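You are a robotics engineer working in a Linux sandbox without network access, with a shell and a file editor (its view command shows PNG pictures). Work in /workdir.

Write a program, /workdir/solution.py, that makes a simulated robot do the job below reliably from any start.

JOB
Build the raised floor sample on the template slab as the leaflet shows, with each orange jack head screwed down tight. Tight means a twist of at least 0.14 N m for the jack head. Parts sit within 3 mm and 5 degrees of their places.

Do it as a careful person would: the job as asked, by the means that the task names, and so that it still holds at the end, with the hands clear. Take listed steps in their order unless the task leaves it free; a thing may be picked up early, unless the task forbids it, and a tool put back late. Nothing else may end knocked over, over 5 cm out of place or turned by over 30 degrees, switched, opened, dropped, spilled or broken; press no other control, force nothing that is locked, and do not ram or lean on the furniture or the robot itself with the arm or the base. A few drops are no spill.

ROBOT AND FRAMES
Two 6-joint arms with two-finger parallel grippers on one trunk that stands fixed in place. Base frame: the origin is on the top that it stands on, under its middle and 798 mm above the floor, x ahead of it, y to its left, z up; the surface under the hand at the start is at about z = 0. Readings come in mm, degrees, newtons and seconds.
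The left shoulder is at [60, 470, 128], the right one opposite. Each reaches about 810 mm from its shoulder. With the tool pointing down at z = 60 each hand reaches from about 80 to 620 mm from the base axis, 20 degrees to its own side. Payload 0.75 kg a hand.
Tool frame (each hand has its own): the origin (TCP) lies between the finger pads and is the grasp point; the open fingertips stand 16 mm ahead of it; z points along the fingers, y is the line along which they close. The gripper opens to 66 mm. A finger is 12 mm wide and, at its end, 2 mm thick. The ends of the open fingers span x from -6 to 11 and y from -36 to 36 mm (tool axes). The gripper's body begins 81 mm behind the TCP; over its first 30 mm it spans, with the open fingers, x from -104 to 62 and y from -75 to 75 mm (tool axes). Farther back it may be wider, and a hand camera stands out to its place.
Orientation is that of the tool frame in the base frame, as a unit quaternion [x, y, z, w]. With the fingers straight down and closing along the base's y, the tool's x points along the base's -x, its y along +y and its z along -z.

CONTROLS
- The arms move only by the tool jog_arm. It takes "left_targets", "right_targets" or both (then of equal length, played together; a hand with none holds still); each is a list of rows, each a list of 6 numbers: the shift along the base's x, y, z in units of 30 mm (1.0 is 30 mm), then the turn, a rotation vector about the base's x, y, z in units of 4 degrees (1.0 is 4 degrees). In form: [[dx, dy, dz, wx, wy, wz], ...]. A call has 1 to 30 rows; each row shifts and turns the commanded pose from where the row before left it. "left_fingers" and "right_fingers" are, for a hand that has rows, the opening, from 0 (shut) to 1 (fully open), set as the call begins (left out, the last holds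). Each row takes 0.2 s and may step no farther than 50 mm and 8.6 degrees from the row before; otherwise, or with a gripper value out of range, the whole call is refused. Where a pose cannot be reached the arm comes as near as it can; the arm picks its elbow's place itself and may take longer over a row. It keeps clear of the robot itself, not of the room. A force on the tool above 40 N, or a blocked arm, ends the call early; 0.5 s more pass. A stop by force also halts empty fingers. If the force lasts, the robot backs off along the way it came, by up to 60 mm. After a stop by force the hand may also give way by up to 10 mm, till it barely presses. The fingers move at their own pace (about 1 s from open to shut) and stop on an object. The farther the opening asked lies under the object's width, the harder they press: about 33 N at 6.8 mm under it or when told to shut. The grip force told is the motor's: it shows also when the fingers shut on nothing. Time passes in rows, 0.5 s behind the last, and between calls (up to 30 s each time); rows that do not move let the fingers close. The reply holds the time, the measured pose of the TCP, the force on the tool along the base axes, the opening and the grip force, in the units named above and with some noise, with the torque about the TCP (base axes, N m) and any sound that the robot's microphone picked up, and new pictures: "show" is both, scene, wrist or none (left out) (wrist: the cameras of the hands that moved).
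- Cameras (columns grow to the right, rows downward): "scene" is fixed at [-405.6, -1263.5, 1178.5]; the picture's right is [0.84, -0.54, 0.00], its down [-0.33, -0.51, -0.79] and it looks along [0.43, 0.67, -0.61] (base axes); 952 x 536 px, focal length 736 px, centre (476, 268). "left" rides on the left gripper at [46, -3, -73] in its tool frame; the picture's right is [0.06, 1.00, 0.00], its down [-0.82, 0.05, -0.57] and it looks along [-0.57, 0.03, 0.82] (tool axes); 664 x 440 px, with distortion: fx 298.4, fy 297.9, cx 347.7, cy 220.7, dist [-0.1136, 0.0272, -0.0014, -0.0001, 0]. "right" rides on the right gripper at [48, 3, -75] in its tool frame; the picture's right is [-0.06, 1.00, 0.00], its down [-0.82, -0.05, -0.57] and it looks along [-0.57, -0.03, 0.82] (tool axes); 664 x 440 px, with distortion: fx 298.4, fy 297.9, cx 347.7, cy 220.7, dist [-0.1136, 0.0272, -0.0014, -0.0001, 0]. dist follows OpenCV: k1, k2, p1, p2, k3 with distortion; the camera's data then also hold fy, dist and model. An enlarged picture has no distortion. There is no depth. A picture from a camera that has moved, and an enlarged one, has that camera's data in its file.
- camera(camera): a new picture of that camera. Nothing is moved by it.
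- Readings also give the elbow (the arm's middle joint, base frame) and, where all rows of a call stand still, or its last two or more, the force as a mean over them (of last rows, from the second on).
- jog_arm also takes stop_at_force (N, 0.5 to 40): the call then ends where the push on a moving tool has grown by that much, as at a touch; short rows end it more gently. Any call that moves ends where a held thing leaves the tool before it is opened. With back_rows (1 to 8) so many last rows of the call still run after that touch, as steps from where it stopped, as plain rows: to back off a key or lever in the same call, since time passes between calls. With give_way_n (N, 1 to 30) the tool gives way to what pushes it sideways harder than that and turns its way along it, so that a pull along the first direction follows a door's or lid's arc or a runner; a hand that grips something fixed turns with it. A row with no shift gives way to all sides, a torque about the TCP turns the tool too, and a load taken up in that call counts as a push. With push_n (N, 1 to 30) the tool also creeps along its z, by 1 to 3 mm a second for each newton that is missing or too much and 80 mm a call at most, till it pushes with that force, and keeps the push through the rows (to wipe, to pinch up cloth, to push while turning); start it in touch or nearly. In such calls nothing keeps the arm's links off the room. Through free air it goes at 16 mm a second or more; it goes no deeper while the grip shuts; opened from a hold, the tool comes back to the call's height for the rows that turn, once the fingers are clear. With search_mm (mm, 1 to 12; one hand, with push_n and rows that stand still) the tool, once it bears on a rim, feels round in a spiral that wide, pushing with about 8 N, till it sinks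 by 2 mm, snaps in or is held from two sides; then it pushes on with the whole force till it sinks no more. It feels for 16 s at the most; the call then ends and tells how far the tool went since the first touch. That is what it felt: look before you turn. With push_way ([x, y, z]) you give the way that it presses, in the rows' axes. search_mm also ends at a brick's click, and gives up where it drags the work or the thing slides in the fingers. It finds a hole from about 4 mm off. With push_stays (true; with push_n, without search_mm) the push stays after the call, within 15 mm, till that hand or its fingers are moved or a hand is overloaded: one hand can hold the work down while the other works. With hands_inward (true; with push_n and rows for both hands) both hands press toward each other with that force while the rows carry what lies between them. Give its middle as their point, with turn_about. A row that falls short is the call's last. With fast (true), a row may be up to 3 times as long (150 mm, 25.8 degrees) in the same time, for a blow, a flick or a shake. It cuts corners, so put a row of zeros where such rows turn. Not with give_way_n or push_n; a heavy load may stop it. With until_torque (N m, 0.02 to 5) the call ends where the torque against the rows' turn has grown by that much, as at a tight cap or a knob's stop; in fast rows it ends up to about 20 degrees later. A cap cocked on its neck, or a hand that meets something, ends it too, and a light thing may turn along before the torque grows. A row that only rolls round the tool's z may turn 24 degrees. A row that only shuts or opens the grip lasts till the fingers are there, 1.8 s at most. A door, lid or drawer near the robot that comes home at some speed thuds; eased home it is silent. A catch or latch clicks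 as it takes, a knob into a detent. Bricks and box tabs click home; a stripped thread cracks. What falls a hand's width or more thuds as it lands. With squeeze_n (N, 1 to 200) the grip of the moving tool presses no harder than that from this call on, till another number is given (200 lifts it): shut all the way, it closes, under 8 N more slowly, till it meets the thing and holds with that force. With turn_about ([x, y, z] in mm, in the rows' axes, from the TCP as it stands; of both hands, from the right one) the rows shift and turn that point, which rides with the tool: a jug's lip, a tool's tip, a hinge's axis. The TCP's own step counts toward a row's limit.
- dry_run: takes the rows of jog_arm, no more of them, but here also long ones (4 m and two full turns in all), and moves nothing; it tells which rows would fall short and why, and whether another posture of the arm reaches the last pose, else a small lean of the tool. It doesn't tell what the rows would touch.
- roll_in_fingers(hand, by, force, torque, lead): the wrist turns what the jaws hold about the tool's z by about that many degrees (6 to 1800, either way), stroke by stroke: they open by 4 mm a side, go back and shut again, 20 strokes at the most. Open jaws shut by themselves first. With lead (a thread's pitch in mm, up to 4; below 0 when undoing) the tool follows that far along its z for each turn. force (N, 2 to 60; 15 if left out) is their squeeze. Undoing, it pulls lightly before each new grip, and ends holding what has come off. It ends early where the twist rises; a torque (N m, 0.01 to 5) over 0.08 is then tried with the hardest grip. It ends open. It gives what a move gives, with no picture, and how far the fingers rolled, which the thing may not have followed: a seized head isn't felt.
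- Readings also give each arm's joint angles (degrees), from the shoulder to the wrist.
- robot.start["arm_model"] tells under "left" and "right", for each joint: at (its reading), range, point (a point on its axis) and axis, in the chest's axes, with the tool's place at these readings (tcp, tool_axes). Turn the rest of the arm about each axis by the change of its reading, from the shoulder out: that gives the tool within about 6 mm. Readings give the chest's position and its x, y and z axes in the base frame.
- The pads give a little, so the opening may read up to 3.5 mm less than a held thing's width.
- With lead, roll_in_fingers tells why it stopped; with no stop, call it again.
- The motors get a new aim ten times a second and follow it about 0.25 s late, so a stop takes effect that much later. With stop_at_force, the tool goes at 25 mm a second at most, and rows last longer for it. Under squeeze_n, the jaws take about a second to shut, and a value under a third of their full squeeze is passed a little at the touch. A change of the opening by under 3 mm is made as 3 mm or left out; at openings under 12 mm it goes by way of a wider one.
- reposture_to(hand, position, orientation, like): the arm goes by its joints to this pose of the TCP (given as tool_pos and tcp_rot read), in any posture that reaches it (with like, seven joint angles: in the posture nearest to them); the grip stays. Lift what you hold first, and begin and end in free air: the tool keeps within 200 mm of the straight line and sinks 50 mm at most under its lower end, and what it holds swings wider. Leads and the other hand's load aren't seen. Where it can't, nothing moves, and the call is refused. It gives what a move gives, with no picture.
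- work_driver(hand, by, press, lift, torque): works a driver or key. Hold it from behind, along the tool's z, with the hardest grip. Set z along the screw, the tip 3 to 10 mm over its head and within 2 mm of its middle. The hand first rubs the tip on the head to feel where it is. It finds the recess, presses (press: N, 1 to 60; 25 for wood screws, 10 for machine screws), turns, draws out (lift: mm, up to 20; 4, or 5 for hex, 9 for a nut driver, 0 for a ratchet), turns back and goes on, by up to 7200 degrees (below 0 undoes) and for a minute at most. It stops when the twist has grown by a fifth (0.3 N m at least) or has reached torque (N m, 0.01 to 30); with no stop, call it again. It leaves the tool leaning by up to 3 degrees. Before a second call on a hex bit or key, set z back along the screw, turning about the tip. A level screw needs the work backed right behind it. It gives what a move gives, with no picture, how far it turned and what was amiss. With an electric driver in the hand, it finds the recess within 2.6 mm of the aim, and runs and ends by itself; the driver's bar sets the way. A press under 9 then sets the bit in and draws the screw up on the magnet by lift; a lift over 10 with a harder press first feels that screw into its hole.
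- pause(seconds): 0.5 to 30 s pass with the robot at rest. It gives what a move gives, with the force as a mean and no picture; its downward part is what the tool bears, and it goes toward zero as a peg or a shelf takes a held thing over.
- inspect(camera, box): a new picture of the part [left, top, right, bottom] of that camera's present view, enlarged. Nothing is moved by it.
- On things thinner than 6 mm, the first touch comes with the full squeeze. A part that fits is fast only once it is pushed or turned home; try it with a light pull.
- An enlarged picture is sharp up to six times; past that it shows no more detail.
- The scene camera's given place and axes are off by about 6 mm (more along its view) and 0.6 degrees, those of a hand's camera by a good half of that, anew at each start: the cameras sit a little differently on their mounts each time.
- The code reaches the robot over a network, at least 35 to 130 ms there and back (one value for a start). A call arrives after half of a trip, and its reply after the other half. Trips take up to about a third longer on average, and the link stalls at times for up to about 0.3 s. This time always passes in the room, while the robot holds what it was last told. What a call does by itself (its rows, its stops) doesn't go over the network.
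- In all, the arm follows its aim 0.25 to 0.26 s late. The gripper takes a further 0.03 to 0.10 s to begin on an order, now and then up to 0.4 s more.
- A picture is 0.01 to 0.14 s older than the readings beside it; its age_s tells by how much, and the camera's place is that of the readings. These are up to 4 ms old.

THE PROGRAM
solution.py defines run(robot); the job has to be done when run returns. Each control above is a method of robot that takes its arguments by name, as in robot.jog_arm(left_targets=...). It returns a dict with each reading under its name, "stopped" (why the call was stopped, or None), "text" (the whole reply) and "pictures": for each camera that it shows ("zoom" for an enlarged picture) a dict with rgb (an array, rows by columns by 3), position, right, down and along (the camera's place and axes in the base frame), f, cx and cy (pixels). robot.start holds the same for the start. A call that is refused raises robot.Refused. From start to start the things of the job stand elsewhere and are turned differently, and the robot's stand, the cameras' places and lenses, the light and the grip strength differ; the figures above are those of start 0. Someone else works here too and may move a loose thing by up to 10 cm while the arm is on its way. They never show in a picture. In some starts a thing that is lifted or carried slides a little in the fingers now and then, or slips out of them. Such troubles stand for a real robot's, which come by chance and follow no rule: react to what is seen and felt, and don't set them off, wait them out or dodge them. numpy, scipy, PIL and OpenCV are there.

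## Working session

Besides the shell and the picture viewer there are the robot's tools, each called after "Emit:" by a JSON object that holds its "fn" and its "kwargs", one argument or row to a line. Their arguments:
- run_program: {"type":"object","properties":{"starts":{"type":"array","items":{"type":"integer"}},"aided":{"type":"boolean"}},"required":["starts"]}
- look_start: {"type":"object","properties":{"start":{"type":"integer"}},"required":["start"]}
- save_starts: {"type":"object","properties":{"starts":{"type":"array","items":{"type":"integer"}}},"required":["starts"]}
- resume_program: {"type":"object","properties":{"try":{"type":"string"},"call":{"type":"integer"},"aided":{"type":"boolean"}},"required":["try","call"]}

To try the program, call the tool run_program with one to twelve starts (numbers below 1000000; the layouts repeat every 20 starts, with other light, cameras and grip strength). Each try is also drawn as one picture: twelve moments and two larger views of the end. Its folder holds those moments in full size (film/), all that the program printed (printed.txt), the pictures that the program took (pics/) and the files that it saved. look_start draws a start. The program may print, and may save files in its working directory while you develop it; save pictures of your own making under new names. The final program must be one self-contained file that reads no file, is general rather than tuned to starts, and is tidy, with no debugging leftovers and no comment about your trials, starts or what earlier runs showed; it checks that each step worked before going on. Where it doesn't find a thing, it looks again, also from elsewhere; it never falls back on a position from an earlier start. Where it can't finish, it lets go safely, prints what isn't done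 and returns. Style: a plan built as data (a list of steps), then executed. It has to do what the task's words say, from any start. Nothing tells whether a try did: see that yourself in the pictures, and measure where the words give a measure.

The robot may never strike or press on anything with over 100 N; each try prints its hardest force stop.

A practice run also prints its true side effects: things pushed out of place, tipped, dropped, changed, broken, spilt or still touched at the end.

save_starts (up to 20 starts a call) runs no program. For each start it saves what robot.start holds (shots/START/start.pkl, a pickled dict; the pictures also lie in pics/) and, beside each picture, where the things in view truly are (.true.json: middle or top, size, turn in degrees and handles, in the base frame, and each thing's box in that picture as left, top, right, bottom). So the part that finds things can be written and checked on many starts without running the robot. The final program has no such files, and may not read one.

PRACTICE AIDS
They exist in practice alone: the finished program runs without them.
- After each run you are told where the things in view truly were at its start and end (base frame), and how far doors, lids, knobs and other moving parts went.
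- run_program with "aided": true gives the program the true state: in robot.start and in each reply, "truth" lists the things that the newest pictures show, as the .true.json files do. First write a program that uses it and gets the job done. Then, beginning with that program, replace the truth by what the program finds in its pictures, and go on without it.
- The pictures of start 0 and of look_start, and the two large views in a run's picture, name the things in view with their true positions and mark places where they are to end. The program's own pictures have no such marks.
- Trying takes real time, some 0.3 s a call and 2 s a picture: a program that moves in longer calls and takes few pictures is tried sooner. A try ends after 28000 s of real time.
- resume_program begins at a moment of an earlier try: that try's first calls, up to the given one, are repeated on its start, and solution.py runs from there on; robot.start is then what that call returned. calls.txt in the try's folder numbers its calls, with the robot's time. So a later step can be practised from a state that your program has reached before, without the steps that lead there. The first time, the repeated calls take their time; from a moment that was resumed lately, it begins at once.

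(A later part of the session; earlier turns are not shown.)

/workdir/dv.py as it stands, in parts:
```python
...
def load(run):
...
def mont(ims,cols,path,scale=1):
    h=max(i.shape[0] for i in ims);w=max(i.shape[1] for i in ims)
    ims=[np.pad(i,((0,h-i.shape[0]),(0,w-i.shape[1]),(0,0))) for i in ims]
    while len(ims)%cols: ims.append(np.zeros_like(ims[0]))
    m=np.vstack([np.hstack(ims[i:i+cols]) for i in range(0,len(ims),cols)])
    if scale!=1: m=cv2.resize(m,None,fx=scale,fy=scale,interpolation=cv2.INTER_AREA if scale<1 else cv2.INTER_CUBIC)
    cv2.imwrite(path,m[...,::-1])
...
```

```bash
cd /workdir; ls; cat src/a_geom.py; cat src/b_solid.py
```

```text
build.sh
dv.py
kin_probe.py
lib.py
loc0.pkl
pics
probe_lib.py
runs
shots
solution.py
src
start0
t1.py
t2.py
t3.py
t4.py
t5.py
t6.py
t7.py
t8.py
t9.py
v
"""Builds the raised floor sample: feet into the slab, heads into the feet, battens, floorboards.

The hand cameras do the measuring. Solid models of the parts are fitted to the edges in their
pictures; the slab serves as the gauge against which each arm's readings are corrected.
Lengths are in mm, angles in degrees, poses are 4 x 4 matrices in the base frame.
"""
import itertools
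from dataclasses import dataclass, field

import cv2
import numpy as np
from scipy import ndimage
from scipy.optimize import least_squares
from scipy.spatial import ConvexHull
from scipy.spatial.transform import Rotation

# ---------------------------------------------------------------- poses

UP = np.array([0.0, 0.0, 1.0])


def rot(vector):
    """Rotation matrix of a rotation vector in degrees."""
    return cv2.Rodrigues(np.radians(np.array(vector, float)))[0]


def rotvec(matrix):
    return np.degrees(Rotation.from_matrix(matrix[:3, :3]).as_rotvec())


def pose(position=(0, 0, 0), rotation=np.eye(3)):
    result = np.eye(4)
    result[:3, :3], result[:3, 3] = rotation, position
    return result


def flat(x, y, z, yaw=0.0):
    return pose((x, y, z), rot((0, 0, yaw)))


def inv(T):
    return pose(-T[:3, :3].T @ T[:3, 3], T[:3, :3].T)


def apply(T, points):
    return np.asarray(points, float) @ T[:3, :3].T + T[:3, 3]


def shifted(T, offset):
    return pose(T[:3, 3] + offset, T[:3, :3])


def raised(T, height):
    return shifted(T, UP * height)


def motion(step, pivot):
    """The shift step[:3] together with the turn step[3:] about the pivot."""
    R = rot(step[3:])
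    return pose(pivot + step[:3] - R @ pivot, R)


def difference(A, B):
    """The shift and the turn that lead from pose B to pose A."""
    return np.r_[A[:3, 3] - B[:3, 3], rotvec(A[:3, :3] @ B[:3, :3].T)]


def norm(vector):
    return float(np.linalg.norm(vector))


def unit(vectors):
    return vectors / np.maximum(np.linalg.norm(vectors, axis=-1, keepdims=True), 1e-9)


def yaw_of(T):
    return float(np.degrees(np.arctan2(T[1, 0], T[0, 0])))


def tilt_of(T):
    return float(np.degrees(np.arccos(np.clip(T[2, 2], -1, 1))))


def wrap(angle, period=360.0):
    return (angle + period / 2) % period - period / 2


# ---------------------------------------------------------------- solid models

PINE, CONCRETE, TEAL, BENCH, ORANGE, WALNUT, BLACK, HOLE, FINGER, UNKNOWN = range(10)
COLOURS = np.array([(205, 168, 112), (150, 142, 135), (75, 115, 110), (140, 80, 45), (215, 85, 40),
                    (145, 88, 52), (42, 41, 43), (28, 20, 12), (36, 33, 32), (100, 100, 100)], float)


class Block:
    """A convex solid, given by its corners."""

    def __init__(self, corners, material, edges=True):
        corners = np.asarray(corners, float)
        hull = ConvexHull(corners)
        planes = np.unique(hull.equations.round(5) + 0.0, axis=0)
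        self.normals, self.offsets, self.material = planes[:, :3], planes[:, 3], material
        self.centre = (corners.min(0) + corners.max(0)) / 2
        self.radius = np.linalg.norm(corners - self.centre, axis=1).max()
        on = np.abs(corners @ self.normals.T + self.offsets) < 0.01
        self.lines = [(corners[i], corners[j]) for i, j in itertools.combinations(hull.vertices, 2)
                      if edges and (on[i] & on[j]).sum() >= 2]

    def hit(self, eye, rays):
        """Distance along each ray to the surface (inf for a miss), and the normal there."""
        slope = rays @ self.normals.T
        t = -(self.normals @ eye + self.offsets) / np.where(np.abs(slope) < 1e-9, 1e-9, slope)
        enter = np.where(slope <= -1e-9, t, -np.inf)
        near, far = enter.max(1), np.where(slope > -1e-9, t, np.inf).min(1)
        return np.where((near < far) & (near > 0), near, np.inf), self.normals[enter.argmax(1)]

    def outline(self, eye, pitch):
        return [line_samples(a, b, eye, pitch) for a, b in self.lines]


class Round:
    """An upright cylinder."""

    def __init__(self, x, y, r, z0, z1, material, edges=True):
        self.axis, self.r, self.z, self.material, self.edges = np.array([x, y], float), r, (z0, z1), material, edges
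        self.centre, self.radius = np.array([x, y, (z0 + z1) / 2]), np.hypot(r, (z1 - z0) / 2)

    def hit(self, eye, rays):
        o, d = eye[:2] - self.axis, rays[:, :2]
        a, b = np.maximum((d * d).sum(1), 1e-12), d @ o
        square = b * b - a * (o @ o - self.r ** 2)
        root = np.sqrt(np.maximum(square, 0))
        ends = (np.array(self.z) - eye[2]) / np.where(np.abs(rays[:, 2:]) < 1e-9, 1e-9, rays[:, 2:])
        side, cap = (-b - root) / a, ends.min(1)
        near, far = np.maximum(side, cap), np.minimum((-b + root) / a, ends.max(1))
        radial = np.c_[(o + side[:, None] * d) / self.r, np.zeros(len(d))]
        normal = np.where((side > cap)[:, None], radial, -np.sign(rays[:, 2:]) * UP)
        return np.where((square > 0) & (near < far) & (near > 0), near, np.inf), normal

    def outline(self, eye, pitch):
        if not self.edges:
            return []
        count = int(np.clip(2 * np.pi * self.r / (pitch * norm(eye - self.centre)), 16, 160))
        angle = np.arange(count) * 2 * np.pi / count
        ring, along = np.c_[np.cos(angle), np.sin(angle)], np.c_[-np.sin(angle), np.cos(angle), np.zeros(count)]
        tall = self.z[1] - self.z[0] > 1
        curves = [(np.c_[self.axis + self.r * ring, np.full(count, z)], along) for z in self.z[0 if tall else 1:]]
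        o = eye[:2] - self.axis
        if tall and norm(o) > self.r:
            for side in (-1, 1):
                a = np.arctan2(o[1], o[0]) + side * np.arccos(self.r / norm(o))
                foot = self.axis + self.r * np.array([np.cos(a), np.sin(a)])
                curves.append(line_samples(np.r_[foot, self.z[0]], np.r_[foot, self.z[1]], eye, pitch))
        return curves


def box(x, y, z, material, edges=True):
    return Block(list(itertools.product(x, y, z)), material, edges)


def line_samples(a, b, eye, pitch):
    """Points on a line, evenly spread as seen from the eye, and its direction at each."""
    da, db = norm(a - eye), norm(b - eye)
    count = int(np.clip(norm((a - eye) / da - (b - eye) / db) / pitch + 0.5, 0, 300))
    s = (np.arange(count) + 0.5) / max(count, 1)
    s = s * da / (s * da + (1 - s) * db)
    return a + s[:, None] * (b - a), np.tile(unit(b - a), (count, 1))


def cast(scene, eye, rays):
    """What each unit ray meets first in a list of (solids, pose): distance, material, normal, list index."""
    depth, material = np.full(len(rays), np.inf), np.full(len(rays), UNKNOWN)
    normal, owner = np.zeros((len(rays), 3)), np.full(len(rays), -1)
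    for index, (solids, T) in enumerate(scene):
        local_eye, local_rays = apply(inv(T), eye), rays @ T[:3, :3]
        for solid in solids:
            to = solid.centre - local_eye
            clear = to @ to - solid.radius ** 2
            some = np.flatnonzero(local_rays @ to > np.sqrt(clear)) if clear > 0 else np.arange(len(rays))
            if len(some):
                t, n = solid.hit(local_eye, local_rays[some])
                nearer = t < depth[some]
                some = some[nearer]
                depth[some], material[some], owner[some] = t[nearer], solid.material, index
                normal[some] = n[nearer] @ T[:3, :3].T
    return depth, material, normal, owner
```

```bash
cd /workdir; cat src/c_parts.py; cat src/d_fit.py
```

```text
MAT_TOP = 9.0
POCKETS = [(x, y) for x in (-60.0, 60.0) for y in (-95.0, 95.0)]
def make_slab(hx=103.85,hy=138.9,h=30.65,floor=-6.1,px=60.,py=95.):
    s=[box((-105, 105), (-140, 140), (-26, floor), CONCRETE)]
    for x in ((-hx,-px-h),(-px+h,px-h),(px+h,hx)): s.append(box(x,(-hy,hy),(floor,0),PINE))
    for x in ((-px-h,-px+h),(px-h,px+h)):
        for y in ((-hy,-py-h),(-py+h,py-h),(py+h,hy)): s.append(box(x,y,(floor,0),PINE))
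    return s
SLAB=make_slab()
GROUND=[box((-150,450),(-430,430),(-35,-26),TEAL),box((-400,900),(-700,900),(-60,-35),BENCH,False)]
def make_batten(w=18.,l=125.,h=29.6,hr=6.75,hx=95.,dx=28.5,dr=4.,dh=15.):
    return [box((-l,l),(-w,w),(0,h),PINE)]+[Round(s*hx,0,hr,h-.05,h+.02,HOLE) for s in(-1,1)]+[Round(s*dx,0,dr,h,h+dh-2,PINE,False) for s in(-1,1)]
def make_board(w=27.5,l=88.,h=14.6,hr=4.4,hx=60.):
    return [box((-l,l),(-w,w),(0,h),WALNUT)]+[Round(s*hx,0,hr,h-.05,h+.02,HOLE) for s in(-1,1)]
def make_foot(w=30.,h=4.,r=21.,top=39.8,br=15.2):
    return [box((-w,w),(-w,w),(0,h),BLACK),Round(0,0,r,h,top,BLACK),Round(0,0,br,top-.05,top+.02,HOLE)]
def make_head(sr=13.3,z0=20.5,z1=34.,r=26.,pr=6.,top=52.):
    return [Round(0,0,sr,1,z0,ORANGE),Round(0,0,r,z0,z1,ORANGE),Round(0,0,pr,z1,top-3,ORANGE)]
BATTEN,BOARD,FOOT,HEAD=make_batten(),make_board(),make_foot(),make_head()
def make_fingers(opening,xc=6.,w0=5.,t0=2.,sn=.23,sf=.175,st=.4,grow=0.):
    solids=[]
    for side in(-1,1):
        c=[]
        for z in(16+grow,-30 if not grow else -66):
            d=16-z
            c+=[(x,side*(opening/2+y),z) for x in(xc-w0-sf*d-grow,xc+w0+sn*d+grow) for y in(-grow,t0+st*d+grow)]
        solids.append(Block(c,FINGER))
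        if grow:
            solids.append(Block([(x+xc-6,side*(opening/2+y),z) for x,z in((20,-33),(28,-42),(36,-54),(32,-68),(0,-68)) for y in(-.5,30)],FINGER))
    return solids

# ---------------------------------------------------------------- fitting models to pictures


def tone(rgb):
    """Colour as two log ratios, which shade hardly changes, and a lightly weighted log brightness."""
    logs = np.log(rgb + 14.0)
    return np.stack([logs[..., 0] - logs[..., 1], logs[..., 2] - logs[..., 1], 0.25 * logs.mean(-1)], -1)


TONES = tone(COLOURS)


class View:
    """A picture without distortion, and the pose T of its camera."""

    def __init__(self, picture):
        self.f, self.centre = picture["f"], np.array([picture["cx"], picture["cy"]]) - 0.5
        axes = np.c_[picture["right"], picture["down"], picture["along"]]
        self.T = pose(picture["position"], Rotation.from_matrix(axes).as_matrix())
        self.image = cv2.GaussianBlur(picture["rgb"].astype(np.float32), (0, 0), 1.0)
        self.size = np.array(self.image.shape[1::-1])
        self.blind = []

    @property
    def eye(self):
        return self.T[:3, 3]

    def project(self, points):
        local = apply(inv(self.T), points)
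        return self.centre + self.f * local[..., :2] / np.maximum(local[..., 2:], 1e-3)

    def rays(self, pixels):
        xy = (np.asarray(pixels, float) - self.centre) / self.f
        return unit(np.concatenate([xy, np.ones_like(xy[..., :1])], -1)) @ self.T[:3, :3].T

    def on_level(self, pixels, z):
        rays = self.rays(pixels)
        return self.eye + rays * (z - self.eye[2]) / np.minimum(rays[..., 2:], -1e-3)

    def inside(self, pixels, margin=4):
        return ((pixels > margin) & (pixels < self.size - 1 - margin)).all(-1)

    def sample(self, pixels):
        grid = pixels.astype(np.float32)
        return cv2.remap(self.image, grid[..., 0], grid[..., 1], cv2.INTER_CUBIC, borderMode=cv2.BORDER_REPLICATE)

    def hidden(self, pixels):
        """Which pixels the hand covers; its solids are kept in the camera's frame."""
        return cast([(solids, self.T @ T) for solids, T in self.blind], self.eye, self.rays(pixels))[3] >= 0


@dataclass
class Edges:
    """Points where a model should show an edge in a view, and the edges found across each of them."""
    view: View
    points: np.ndarray
    across: np.ndarray
    start: np.ndarray
    worth: np.ndarray
    offsets: np.ndarray
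    merits: np.ndarray


def find_edges(view, bodies, others, reach, spacing):
    """Look up to reach pixels to either side of every visible edge of the bodies."""
    points, along = [np.zeros((0, 3))], [np.zeros((0, 3))]
    for solids, T in bodies:
        eye = apply(inv(T), view.eye)
        for solid in solids:
            for p, d in solid.outline(eye, spacing / view.f):
                points.append(apply(T, p))
                along.append(d @ T[:3, :3].T)
    points, along = np.vstack(points), np.vstack(along)
    pixels = view.project(points)
    keep = view.inside(pixels) & ((points - view.eye) @ view.T[:3, 2] > 20)
    points, along, pixels = points[keep], along[keep], pixels[keep]
    along = unit(view.project(points + 0.1 * along) - pixels)
    across = np.c_[-along[:, 1], along[:, 0]]
    distance = np.linalg.norm(points - view.eye, axis=1)
    sides = [cast(bodies + others, view.eye, view.rays(pixels + s * across)) for s in (-0.2, 0.2, -2.5, 2.5)]
    (d0, m0, n0, _), (d1, m1, n1, _) = sides[:2]
    near = 0.5 + 4 * np.sqrt(distance / view.f)
    keep = (np.abs(np.minimum(d0, d1) - distance) < near) & ~view.hidden(pixels)
    with np.errstate(invalid="ignore"):
        keep &= (m0 != m1) | ((n0 * n1).sum(1) < 0.7) | (np.abs(d0 - d1) > near)
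    alone = np.all([(a[1] == b[1]) & ((a[2] * b[2]).sum(1) > 0.5) for a, b in zip(sides[:2], sides[2:])], axis=0)
    if not keep.any():
        return None
    points, pixels, along, across, m0, m1, alone = (a[keep] for a in (points, pixels, along, across, m0, m1, alone))
    span = np.arange(-int(reach) - 4, int(reach) + 5)
    line = pixels[:, None] + span[:, None] * across[:, None]
    profile = np.maximum(sum(view.sample(line + s * along[:, None]) for s in (-2.0, 0.0, 2.0)) / 3, 0)
    slope = np.linalg.norm(profile[:, 2:] - profile[:, :-2], axis=2)
    before, here, after = slope[:, 1:-3], slope[:, 2:-2], slope[:, 3:-1]
    peak = (here >= before) & (here > after) & view.inside(line[:, 3:-3], 2)
    offsets = span[3:-3] + 0.5 * (before - after) / np.minimum(before - 2 * here + after, -1e-6) * peak
    tones = tone(profile)
    change = tones[:, 6:] - tones[:, :-6]
    wanted = TONES[m1] - TONES[m0]
    contrast = np.linalg.norm(wanted, axis=1)
    agreement = np.maximum((change * unit(wanted)[:, None]).sum(2), 0)
    coloured = (np.minimum(agreement / np.minimum(0.5 * contrast + 1e-6, 0.25)[:, None], 1)
                * agreement / (np.linalg.norm(change, axis=2) + 1e-6))
    crease = (contrast < 0.13) | (m0 == UNKNOWN) | (m1 == UNKNOWN)
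    strength = here / (here + 0.04 * profile[:, 3:-3].mean(2) + 3)
    merits = peak * strength ** 2 * np.where(crease[:, None], 0.4, coloured)
    best = np.argsort(-merits, axis=1)[:, :5]
    return Edges(view, points, across, pixels, np.where(crease, 0.4, 1.0) * np.where(alone, 1.0, 0.15),
                 np.take_along_axis(offsets, best, 1), np.take_along_axis(merits, best, 1))


def edge_terms(edges, M, pivot, width):
    """For the model moved by M: each point's way to its edge, the trust in it and its derivative."""
    view, points = edges.view, apply(M, edges.points)
    pixels = view.project(points)
    ways = edges.offsets - ((pixels - edges.start) * edges.across).sum(1)[:, None]
    weights = edges.merits * np.exp(-0.5 * (ways / width) ** 2)
    total = weights.sum(1)
    way = (weights * ways).sum(1) / (total + 1e-12)
    gradient = np.c_[view.f * edges.across, -((pixels - view.centre) * edges.across).sum(1)] @ view.T[:3, :3].T
    gradient /= ((points - view.eye) @ view.T[:3, 2])[:, None]
    return way, total / (total + 0.12), np.c_[gradient, np.radians(np.cross(points - pivot, gradient))]


@dataclass
class Fit:
    """The motion that lays a model on the pictures, and how well they bear it out."""
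    M: np.ndarray
    support: float
    count: float
    information: np.ndarray


def fit(views, bodies, others, spread, pivot, reach, spacing=6.0):
    """Move the bodies as one, within the given spread (shifts, then turns about the pivot), onto their edges.

    reach is how far from its place in the pictures the model may start, in mm at the bodies.
    """
    prior = np.diag(1.0 / np.square(spread))
    M, found, information = np.eye(4), [], np.zeros((6, 6))
    scales = [view.f / norm(view.eye - bodies[0][1][:3, 3]) for view in views]
    widest = max(reach * max(scales), 4.0)
    stages = max(2, int(np.ceil(np.log(widest / 1.5) / np.log(3))))
    ladder = np.geomspace(widest, 1.5, stages + 1)
    for wide, narrow in zip(ladder, ladder[1:]):
        moved = [(solids, M @ T) for solids, T in bodies]
        found = [(find_edges(view, moved, others, max(1.3 * wide * scale / max(scales), 4), spacing), scale)
                 for view, scale in zip(views, scales)]
        found = [(edges, scale / max(scales)) for edges, scale in found if edges]
        if not found:
            return Fit(M, 0.0, 0.0, information)
        further = np.eye(4)
        for width in np.geomspace(0.7 * wide, 0.6 * narrow, 7):
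            centre = apply(further @ M, pivot)
            information, pull = np.zeros((6, 6)), np.zeros(6)
            for edges, share in found:
                own = max(width * share, 0.9)
                way, trust, J = edge_terms(edges, further, centre, own)
                weighted = J.T * trust * edges.worth / (1.5 * own) ** 2
                information, pull = information + weighted @ J, pull + weighted @ way
            so_far = np.r_[centre - pivot, rotvec(further @ M)]
            further = motion(np.linalg.solve(information + prior, pull - prior @ so_far), centre) @ further
        M = further @ M
    trust = np.concatenate([edge_terms(edges, further, pivot, 1.3)[1] for edges, _ in found])
    weight = np.concatenate([edges.worth for edges, _ in found])
    return Fit(M, float(trust @ weight / weight.sum()), float(trust @ weight), information)
```

```bash
cd /workdir; cat dv.py; cat probe_lib.py; cat solution.py; cat kin_probe.py; cat t7.py; cat t8.py; cat t4.py
```

```text
import cv2,numpy as np,pickle,glob,json
def load(run):
    L=pickle.load(open(run+'/log.pkl','rb'))
    fs=sorted(f for f in glob.glob(run+'/pics/*.png') if not f.split('/')[-1].startswith('000'))
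    js=[json.load(open(f[:-4]+'.json')) for f in fs]
    out=[];last=None;used=set()
    for n,name,k,r,pics in L:
        if 'left_tool_pos' in r: last=r
        for c,p in pics.items():
            for i,(f,j) in enumerate(zip(fs,js)):
                if i not in used and f.endswith(c+'.png') and np.allclose(j['position'],p['position']) and abs(j['cx']-p['cx'])<.01 and abs(j.get('age_s',0)-p.get('age_s',0))<1e-6:
                    used.add(i);p=dict(p);p['rgb']=cv2.imread(f)[...,::-1].copy();p['n']=n;p['cam']=k.get('camera',c);p['read']=last;p['file']=f;out.append(p);break
    return L,out
def mont(ims,cols,path,scale=1):
    h=max(i.shape[0] for i in ims);w=max(i.shape[1] for i in ims)
    ims=[np.pad(i,((0,h-i.shape[0]),(0,w-i.shape[1]),(0,0))) for i in ims]
    while len(ims)%cols: ims.append(np.zeros_like(ims[0]))
    m=np.vstack([np.hstack(ims[i:i+cols]) for i in range(0,len(ims),cols)])
    if scale!=1: m=cv2.resize(m,None,fx=scale,fy=scale,interpolation=cv2.INTER_AREA if scale<1 else cv2.INTER_CUBIC)
    cv2.imwrite(path,m[...,::-1])
def draw(view,bodies,others,spacing=5,scale=1):
    import lib
    im=np.clip(view.image,0,255).astype(np.uint8).copy()
    if scale!=1: im=cv2.resize(im,None,fx=scale,fy=scale,interpolation=cv2.INTER_CUBIC)
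    e=lib.find_edges(view,bodies,others,4,spacing)
    if e is None: return im
    way,trust,_=lib.edge_terms(e,np.eye(4),np.zeros(3),1.3)
    for p,t,c in zip(e.start,trust,e.worth<.5):
        q=((p+.5)*scale-.5)*16
        cv2.circle(im,(int(q[0]),int(q[1])),20,((0,255,255) if c else (0,255,0)) if t>.4 else ((255,0,255) if c else (255,0,0)),-1,cv2.LINE_AA,4)
    return im
def tool(r,h):
    import lib
    return lib.pose(r[h+'_tool_pos'],lib.Rotation.from_quat(r[h+'_tcp_rot']).as_matrix())
def pic(f):
    p={k:np.array(v) if isinstance(v,list) else v for k,v in json.load(open(f[:-4]+'.json')).items()};p['rgb']=cv2.imread(f)[...,::-1].copy();return p
def tune(make,par,groups,steps=(.6,.3,.15,.07),width=1.2,fixed={}):
    """groups: list of dict(views,T,others,spread,pivot); coordinate descent on the shape's sizes"""
    import lib
    def score(par,keep=False):
        S=make(**par,**fixed);tot=0
        for g in groups:
            sc=max(v.f/lib.norm(v.eye-g['T'][:3,3]) for v in g['views'])
            f=lib.fit(g['views'],[(S,g['T'])],g['others'],g['spread'],g['T'][:3,3],4/sc,spacing=5)
            T=f.M@g['T']
            if keep: g['T']=T
            for v in g['views']:
                e=lib.find_edges(v,[(S,T)],g['others'],4,3)
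                if e: tot+=(e.merits*np.exp(-.5*(e.offsets/width)**2)).max(1).mean()
        return tot
    for st in steps:
        score(par,True);best=score(par)
        for rep in range(2):
          for k in par:
            for sg in(1,-1):
                moved=False
                while True:
                    q=dict(par);q[k]=round(par[k]+sg*st,3);s=score(q)
                    if s>best: best,par,moved=s,q,True
                    else: break
                if moved: break
        print(st,round(best,3),par,flush=True)
    score(par,True)
    return par
import numpy as np, cv2, pickle, time
from scipy.spatial.transform import Rotation as Rot
LOG=[]
def slim(r):
    return {k:v for k,v in r.items() if k not in('pictures','text','arm_model')}
class Rig:
    def __init__(s,robot):
        s.robot=robot; s.r=robot.start; s.n=0
        s.cmd={h:s.pose(h) for h in('left','right')}
    def pose(s,h): return np.array(s.r[h+'_tool_pos']),Rot.from_quat(s.r[h+'_tcp_rot'])
    def call(s,name,**k):
        r=getattr(s.robot,name)(**k); s.n+=1
        if 'left_tool_pos' in r: s.r=r
        LOG.append((s.n,name,k,slim(r),{c:{a:b for a,b in p.items() if a!='rgb'} for c,p in r.get('pictures',{}).items()}))
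        return r
    def go(s,h,p,R=None,step=30,hold=0,**k):
        p0,R0=s.cmd[h]; R=R0 if R is None else R; p=np.array(p,float)
        d=p-p0; w=np.degrees((R*R0.inv()).as_rotvec())
        n=int(max(1,np.ceil(np.linalg.norm(d)/step),np.ceil(np.linalg.norm(w)/8)))
        rows=[list(map(float,np.r_[d/n/30,w/n/4]))]*n+[[0]*6]*hold
        while rows:
            r=s.call('jog_arm',**{h+'_targets':rows[:30]},**k); rows=rows[30:]
        s.cmd[h]=(p,R)
        q,Q=s.pose(h)
        print(s.n,h,'cmd',p.round(1),'err',(q-p).round(1),np.degrees((Q*R.inv()).as_rotvec()).round(1),'F',r[h+'_wrist_force'],'w',r[h+'_grip_width'],r['stopped'])
        return r
    def zoom(s,p,X,w):
        d=np.array(X)-p['position']; z=d@p['along']
        c=np.array([p['cx']+p['f']*(d@p['right'])/z,p['cy']+p['f']*(d@p['down'])/z])
        c=np.clip(c,[w,w*.5625],[952-w,536-w*.5625])
        return s.call('inspect',camera='scene',box=[int(c[0]-w),int(c[1]-w*0.5625),int(c[0]+w),int(c[1]+w*0.5625)])
    def dump(s): pickle.dump(LOG,open('log.pkl','wb'))
def down(yaw=0,lean=0,side=0):
    return Rot.from_euler('z',yaw,degrees=True)*Rot.from_euler('y',-lean,degrees=True)*Rot.from_euler('x',side,degrees=True)*Rot.from_quat([0,1,0,0])
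import numpy as np, cv2, pickle, time
from scipy.spatial.transform import Rotation as Rot
LOG=[]
def slim(r):
    return {k:v for k,v in r.items() if k not in('pictures','text','arm_model')}
class Rig:
    def __init__(s,robot):
        s.robot=robot; s.r=robot.start; s.n=0
        s.cmd={h:s.pose(h) for h in('left','right')}
    def pose(s,h): return np.array(s.r[h+'_tool_pos']),Rot.from_quat(s.r[h+'_tcp_rot'])
    def call(s,name,**k):
        r=getattr(s.robot,name)(**k); s.n+=1
        if 'left_tool_pos' in r: s.r=r
        LOG.append((s.n,name,k,slim(r),{c:{a:b for a,b in p.items() if a!='rgb'} for c,p in r.get('pictures',{}).items()}))
        return r
    def go(s,h,p,R=None,step=30,hold=0,**k):
        p0,R0=s.cmd[h]; R=R0 if R is None else R; p=np.array(p,float)
        d=p-p0; w=np.degrees((R*R0.inv()).as_rotvec())
        n=int(max(1,np.ceil(np.linalg.norm(d)/step),np.ceil(np.linalg.norm(w)/8)))
        rows=[list(map(float,np.r_[d/n/30,w/n/4]))]*n+[[0]*6]*hold
        while rows:
            r=s.call('jog_arm',**{h+'_targets':rows[:30]},**k); rows=rows[30:]
        s.cmd[h]=(p,R)
        q,Q=s.pose(h)
        print(s.n,h,'cmd',p.round(1),'err',(q-p).round(1),np.degrees((Q*R.inv()).as_rotvec()).round(1),'F',r[h+'_wrist_force'],'w',r[h+'_grip_width'],r['stopped'])
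        return r
    def zoom(s,p,X,w):
        d=np.array(X)-p['position']; z=d@p['along']
        c=np.array([p['cx']+p['f']*(d@p['right'])/z,p['cy']+p['f']*(d@p['down'])/z])
        c=np.clip(c,[w,w*.5625],[952-w,536-w*.5625])
        return s.call('inspect',camera='scene',box=[int(c[0]-w),int(c[1]-w*0.5625),int(c[0]+w),int(c[1]+w*0.5625)])
    def dump(s): pickle.dump(LOG,open('log.pkl','wb'))
def down(yaw=0,lean=0,side=0):
    return Rot.from_euler('z',yaw,degrees=True)*Rot.from_euler('y',-lean,degrees=True)*Rot.from_euler('x',side,degrees=True)*Rot.from_quat([0,1,0,0])
def run(robot):
    g=Rig(robot)
    c=[t for t in robot.start['truth'] if t['name']=='template slab'][0]['centre'][1]
    g.go('left',[250,380,300],down(-20))
    for h,s in(('right',-1),('left',1)):
        for p,yaw,lean in (((270,c+s*170,200),-s*50,0),((330,c+s*130,130),-s*90,8),((400,c+s*170,150),-s*125,10),((290,c+s*120,130),0,15),((230,c+s*150,130),-s*45,15)):
            g.go(h,p,down(yaw,lean),hold=1,step=45)
            g.call('inspect',camera=h,box=[40,0,624,388])
            if yaw==-s*90: g.call('inspect',camera=h,box=[190,80,500,286])
        for p,yaw,lean in (((270,s*330,330),0,0),((400,s*330,300),0,-5),((380,s*430,330),-s*90,-8)):
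            g.go(h,p,down(yaw,lean),hold=1,step=45)
            g.call('inspect',camera=h,box=[0,0,664,440])
        g.go(h,[250,s*400,300],down(),step=45)
    g.dump()
def Ry(a):return rot((0,a,0))
def Rz(a):return rot((0,0,a))
def fk(q,S):
    R1=Rz(q[0]);R2=R1@Ry(q[1]);E=S+R2@[60,0,300];R3=R2@Ry(q[2]);W=E+R3[:,2]*300;R4=R3@Rz(q[3]);R5=R4@Ry(q[4]);R6=R5@Rz(q[5])
    return pose(W+R6[:,2]*200,R6)
def ik(T,S):
    W=T[:3,3]-200*T[:3,2]-S;h=np.degrees(np.arctan2(W[1],W[0]));r=np.hypot(*W[:2]);d=norm(W);U=np.hypot(60,300)
    a=np.degrees(np.arccos((U*U+d*d-9e4)/(2*U*d)));b=np.degrees(np.arccos((U*U+9e4-d*d)/(2*U*300)))
    q2=np.degrees(np.arctan2(r,W[2]))-a-11.31;q3=180-b+11.31
    R=(Rz(h)@Ry(q2+q3)).T@T[:3,:3]
    return np.r_[h,q2,q3,np.degrees([np.arctan2(R[1,2],R[0,2]),np.arccos(R[2,2]),np.arctan2(R[2,1],-R[2,0])])]
from dv import *; from lib import *
np.set_printoptions(suppress=True,precision=2,linewidth=170)
D=pickle.load(open('loc0.pkl','rb'))
def Ry(a):return rot((0,a,0))
def Rz(a):return rot((0,0,a))
def fk(q,S):
    R1=Rz(q[0]);R2=R1@Ry(q[1]);E=S+R2@[60,0,300];R3=R2@Ry(q[2]);W=E+R3[:,2]*300;R4=R3@Rz(q[3]);R5=R4@Ry(q[4]);R6=R5@Rz(q[5])
    return pose(W+R6[:,2]*200,R6),np.array([S,S,E,W,W,W]),np.array([UP,R1[:,1],R1[:,1],R3[:,2],R4[:,1],R5[:,2]])
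def getq(r,h):
    s=1 if h=='right' else -1;j=r[h+'_joint angles'];return np.array([s*j[0],j[1],j[3],s*j[4],j[5],s*j[6]]),np.array([60,-470.*s,128])
def gravity(T,pts,ax):
    ms=[(0.8,pts[1]+.7*(pts[2]-pts[1]),1),(.75,(pts[2]+pts[3])/2,2),(.9,apply(T,(-10,0,-120)),5)]
    return np.array([sum(m*np.cross(p-pts[j],[0,0,-9.81])@ax[j] for m,p,k in ms if k>=j)/1000 for j in range(6)])
if __name__=='__main__':
  for h in('right','left'):
    d=[x for x in D if x[1]==h][:22]
    qs=np.array([getq(x[5],h)[0] for x in d]);S=getq(d[0][5],h)[1]
    print(h,'fk err',np.abs([difference(fk(q,S)[0],tool(x[5],h)) for q,x in zip(qs,d)]).max(0))
    dirs=np.sign(np.diff(qs,axis=0,prepend=qs[:1]))
    tau=np.array([gravity(*fk(q,S)) for q in qs])
    mount=np.mean([inv(tool(x[5],h))@x[2] for x in d],0)
    def res(p,use):
        out=[]
        for q,x,di,t in zip(qs,d,dirs,tau):
            dq=p[:6]+use[0]*p[12:18]*t+use[1]*p[18:24]*di+use[2]*p[24:30]*np.tanh(t/.03)
            T=fk(q+dq,S)[0]@inv(fk(q,S)[0])@x[2]@pose(p[6:9],rot(p[9:12]))
            pv=np.array([345,-30,35.])
            E=x[3]@inv(T);out.append(np.r_[apply(E,pv)-pv,rotvec(E)*4])
        return np.r_[np.ravel(out),p[:6]/5,p[6:9]/4,p[9:12]/.5,p[12:]/5]
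    for use in((0,0,0),(1,0,0),(1,1,0),(1,1,1)):
        s=least_squares(res,np.zeros(30),args=(use,),loss='soft_l1');r=s.fun[:6*len(d)].reshape(-1,6)
        print(use,'rms',r.std(0)/[1,1,1,4,4,4],'\n off',s.x[:6],'cam',s.x[6:12],'\n comp',s.x[12:18],'dir',s.x[18:24],'gs',s.x[24:])
    if h=='right':
        # joint errors solved picture by picture
        p=s.x
        for q,x,di,t in zip(qs,d,dirs,tau):
            f=lambda dq:difference(fk(q+dq,S)[0]@inv(fk(q,S)[0])@x[2]@pose(p[6:9],rot(p[9:12])),x[3])
            print(least_squares(f,np.zeros(6)).x,di.astype(int),t[1:])
from dv import *; from lib import *; from t4 import mk,S,OTH,loc; from t7 import fk,getq,gravity
np.set_printoptions(suppress=True,precision=2,linewidth=170)
L,P=load('runs/003_start0')
def corr(p):
    v=mk(p);T0=v.T.copy();loc(v);loc(v,reach=5)
    e=find_edges(v,[(SLAB,S)],OTH,4,6);way,tr,_=edge_terms(e,np.eye(4),np.zeros(3),1.5)
    k=(tr>.5)&~e.crease
    return dict(X=e.points[k],n=e.across[k],m=(e.start[k]+way[k,None]*e.across[k]-v.centre)/v.f,f=v.f,T0=T0,T=v.T,read=p['read'])
def rs(c,T,l):
    x=apply(inv(T),c['X']);x=x[:,:2]/x[:,2:];r2=(x*x).sum(1,keepdims=True)
    x=x*(1+l[0]/100+l[3]/100*r2)*[1,1+l[4]/100]+l[1:3]/100
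    return ((x-c['m'])*c['n']).sum(1)*c['f']
for h in('right','left'):
    C=[corr(p) for p in P if p['cam']==h][:22]
    qs=np.array([getq(c['read'],h)[0] for c in C]);Sh=getq(C[0]['read'],h)[1]
    dirs=np.sign(np.diff(qs,axis=0,prepend=qs[:1]));tau=np.array([gravity(*fk(q,Sh)) for q in qs])
    print(h,'free poses rms',np.concatenate([rs(c,c['T'],np.zeros(5)) for c in C]).std().round(3))
    def cams(p):
        return [fk(q+p[:6]+p[17:23]*t+p[23:29]*di,Sh)[0]@inv(fk(q,Sh)[0])@c['T0']@pose(p[6:9],rot(p[9:12])) for q,c,di,t in zip(qs,C,dirs,tau)]
    for name,idx in(('f c',[12,13,14]),):
        idx=list(range(12))+list(idx)
        def full(x): p=np.zeros(29);p[idx]=x;return p
        def res(x):
            p=full(x);return np.concatenate([rs(c,T,p[12:17]) for c,T in zip(C,cams(p))]+[p/3])
        s=least_squares(res,np.zeros(len(idx)));s=least_squares(res,s.x,loss='soft_l1',f_scale=.5);p=full(s.x)
        print(name,'rms',s.fun[:-29].std().round(3),'off',p[:6],'cam',p[6:12],'lens',p[12:17],*(['\n  comp',p[17:23],'dir',p[23:]] if name[0]=='+' else []))
        if name in('f c','+dir'):
            out=[]
            for c,T in zip(C,cams(p)):
                pv=S[:3,3];out.append(least_squares(lambda d:rs(c,motion(d,pv)@T,p[12:17]),np.zeros(6),loss='soft_l1',f_scale=.5).x)
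            print('   per-picture scatter',np.std(out,0))
    if h=='right':
        Ps=[p for p in P if p['cam']==h][:22];ims=[]
        for i,(c,T) in enumerate(zip(C,cams(p))):
            d=least_squares(lambda d:rs(c,motion(d,pv)@T,p[12:17]),np.zeros(6),loss='soft_l1',f_scale=.5)
            print(i,d.x,rs(c,T,p[12:17]).std().round(2),d.fun.std().round(2),'q',qs[i].round(),'tau5',tau[i][4].round(2),Ps[i]['age_s'])
            if i in(2,4,13,20):
                im=cv2.resize(Ps[i]['rgb'],None,fx=2,fy=2,interpolation=cv2.INTER_CUBIC);r=rs(c,T,p[12:17]);v=View(Ps[i]);m=c['m']*v.f+v.centre
                for a,n,e in zip(m,c['n'],r): cv2.line(im,tuple((a*2+.5).astype(int)),tuple((a*2+.5+n*e*20).astype(int)),(255,0,0),1)
                ims.append(im[:600,250:1150])
        mont(ims,2,'v/m1.png',.9);break
from dv import *; from lib import *
import time,lib
np.set_printoptions(suppress=True,precision=2,linewidth=170)
L,P=load('runs/003_start0')
S=flat(345,-30,35)
def mk(p):
    v=View(p);h=p['cam']
    v.blind=[(make_fingers(p['read'][h+'_grip_width'],xc=4,grow=4),inv(v.T)@tool(p['read'],h))]
    return v
OTH=[(BATTEN,flat(350,-225,9)),(BATTEN,flat(306,175,9,168)),(GROUND,S)]
def loc(v,slab=SLAB,reach=25):
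    f=fit([v],[(slab,S)],OTH,np.r_[[15]*3,[4]*3],v.eye,reach)
    v.T=inv(f.M)@v.T; return f
if __name__=='__main__':
    ims=[];out=[]
    for p in P[5:]:
        v=mk(p);T0=v.T.copy();t=time.time();loc(v);f=loc(v,reach=5);t=time.time()-t
        h=p['cam'];Tt=tool(p['read'],h);true=v.T@inv(T0)@Tt
        print(p['n'],h[0],round(f.support,2),int(f.count),difference(true,Tt),np.sqrt(np.diag(np.linalg.inv(f.information)))[[0,1,2,3]])  if p['n']<62 or p['n']>100 and p['n']<120 else 0
        out.append((p['n'],h,T0,v.T.copy(),f.support,p['read']))
        if p['n'] in(9,13,104): ims.append(draw(v,[(SLAB,S)],OTH))
    print(t);pickle.dump(out,open('loc0.pkl','wb'))
    mont(ims,3,'v/m1.png')
```

```bash
cd /workdir; cat > t10.py <<'E'
from dv import *
for s in (7,10):
    L,P=load('runs/006_start%d'%s)
    print(len(P),[p['rgb'].shape for p in P][:9])
    if s==10: mont([p['rgb'] for p in P[:9]],3,'v/m1.png',.8)
print(L[0][3].keys())
print(L[0][3]['truth'][:3])
E
python3 t10.py; ls runs/006_start10; python3 -c "
import pickle
s=pickle.load(open('shots/10/start.pkl','rb'));print(s.keys());print(s['text'][:3000])"
```

```text
18 [(441, 664, 3), (441, 664, 3), (441, 664, 3), (441, 664, 3), (441, 664, 3), (441, 664, 3), (441, 664, 3), (441, 664, 3), (441, 664, 3)]
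18 [(441, 664, 3), (441, 664, 3), (441, 664, 3), (441, 664, 3), (441, 664, 3), (441, 664, 3), (441, 664, 3), (441, 664, 3), (441, 664, 3)]
dict_keys(['stopped', 'time_s', 'left_tool_pos', 'left_tcp_rot', 'left_wrist_force', 'left_torque', 'left_grip_width', 'left_gripper_force', 'left_joint angles', 'left_elbow', 'right_tool_pos', 'right_tcp_rot', 'right_wrist_force', 'right_torque', 'right_grip_width', 'right_gripper_force', 'right_joint angles', 'right_elbow', "left joints allow a turn about the tool's z of", 'chest position', 'chest axes', 'truth'])
[{'name': 'jack foot', 'centre': [491.0, 258.0, 29.0], 'size': [60.0, 60.0, 40.0], 'yaw': -35.0, 'tilt': 0, 'foot_top_z': [9.0, 49.0]}, {'name': 'jack foot', 'centre': [433.0, -375.0, 29.0], 'size': [60.0, 60.0, 40.0], 'yaw': -37.0, 'tilt': 0, 'foot_top_z': [9.0, 49.0]}, {'name': 'jack foot', 'centre': [499.0, 379.0, 29.0], 'size': [60.0, 60.0, 40.0], 'yaw': -54.0, 'tilt': 0, 'foot_top_z': [9.0, 49.0]}]
calls.txt
film
film.png
log.pkl
pics
printed.txt
solution.py
dict_keys(['stopped', 'text', 'time_s', 'left_tool_pos', 'left_tcp_rot', 'left_wrist_force', 'left_torque', 'left_grip_width', 'left_gripper_force', 'left_joint angles', 'left_elbow', 'right_tool_pos', 'right_tcp_rot', 'right_wrist_force', 'right_torque', 'right_grip_width', 'right_gripper_force', 'right_joint angles', 'right_elbow', 'chest position', 'chest axes', 'pictures', 'arm_model'])
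time_s: 0.0
left_tool_pos: [341.0, 91.2, 261.8]
left_tcp_rot: [0.003, 1.0, 0.006, -0.004]
left_wrist_force: [0.3, 1.3, -0.7]
left_torque: [0.02, -0.02, -0.01]
left_grip_width: 66.1
left_gripper_force: 0.0
left_joint angles: [53.4, 27.1, 0.0, 44.8, 0.0, 109.1, 53.0]
left_elbow: [173.1, 318.1, 368.0]
right_tool_pos: [289.8, -201.3, 315.2]
right_tcp_rot: [-0.003, 1.0, -0.005, -0.004]
right_wrist_force: [1.0, 0.3, 0.9]
right_torque: [-0.01, -0.01, -0.02]
right_grip_width: 66.1
right_gripper_force: 0.1
right_joint angles: [49.4, 2.0, 0.0, 70.7, 0.0, 108.1, 49.1]
right_elbow: [105.1, -416.9, 426.0]
chest position: [-0.1, 0.2, 127.8]
chest axes: [[1.0, -0.0002, 0.0], [0.0002, 1.0, 0.0], [0.0, 0.0, 1.0]]
```

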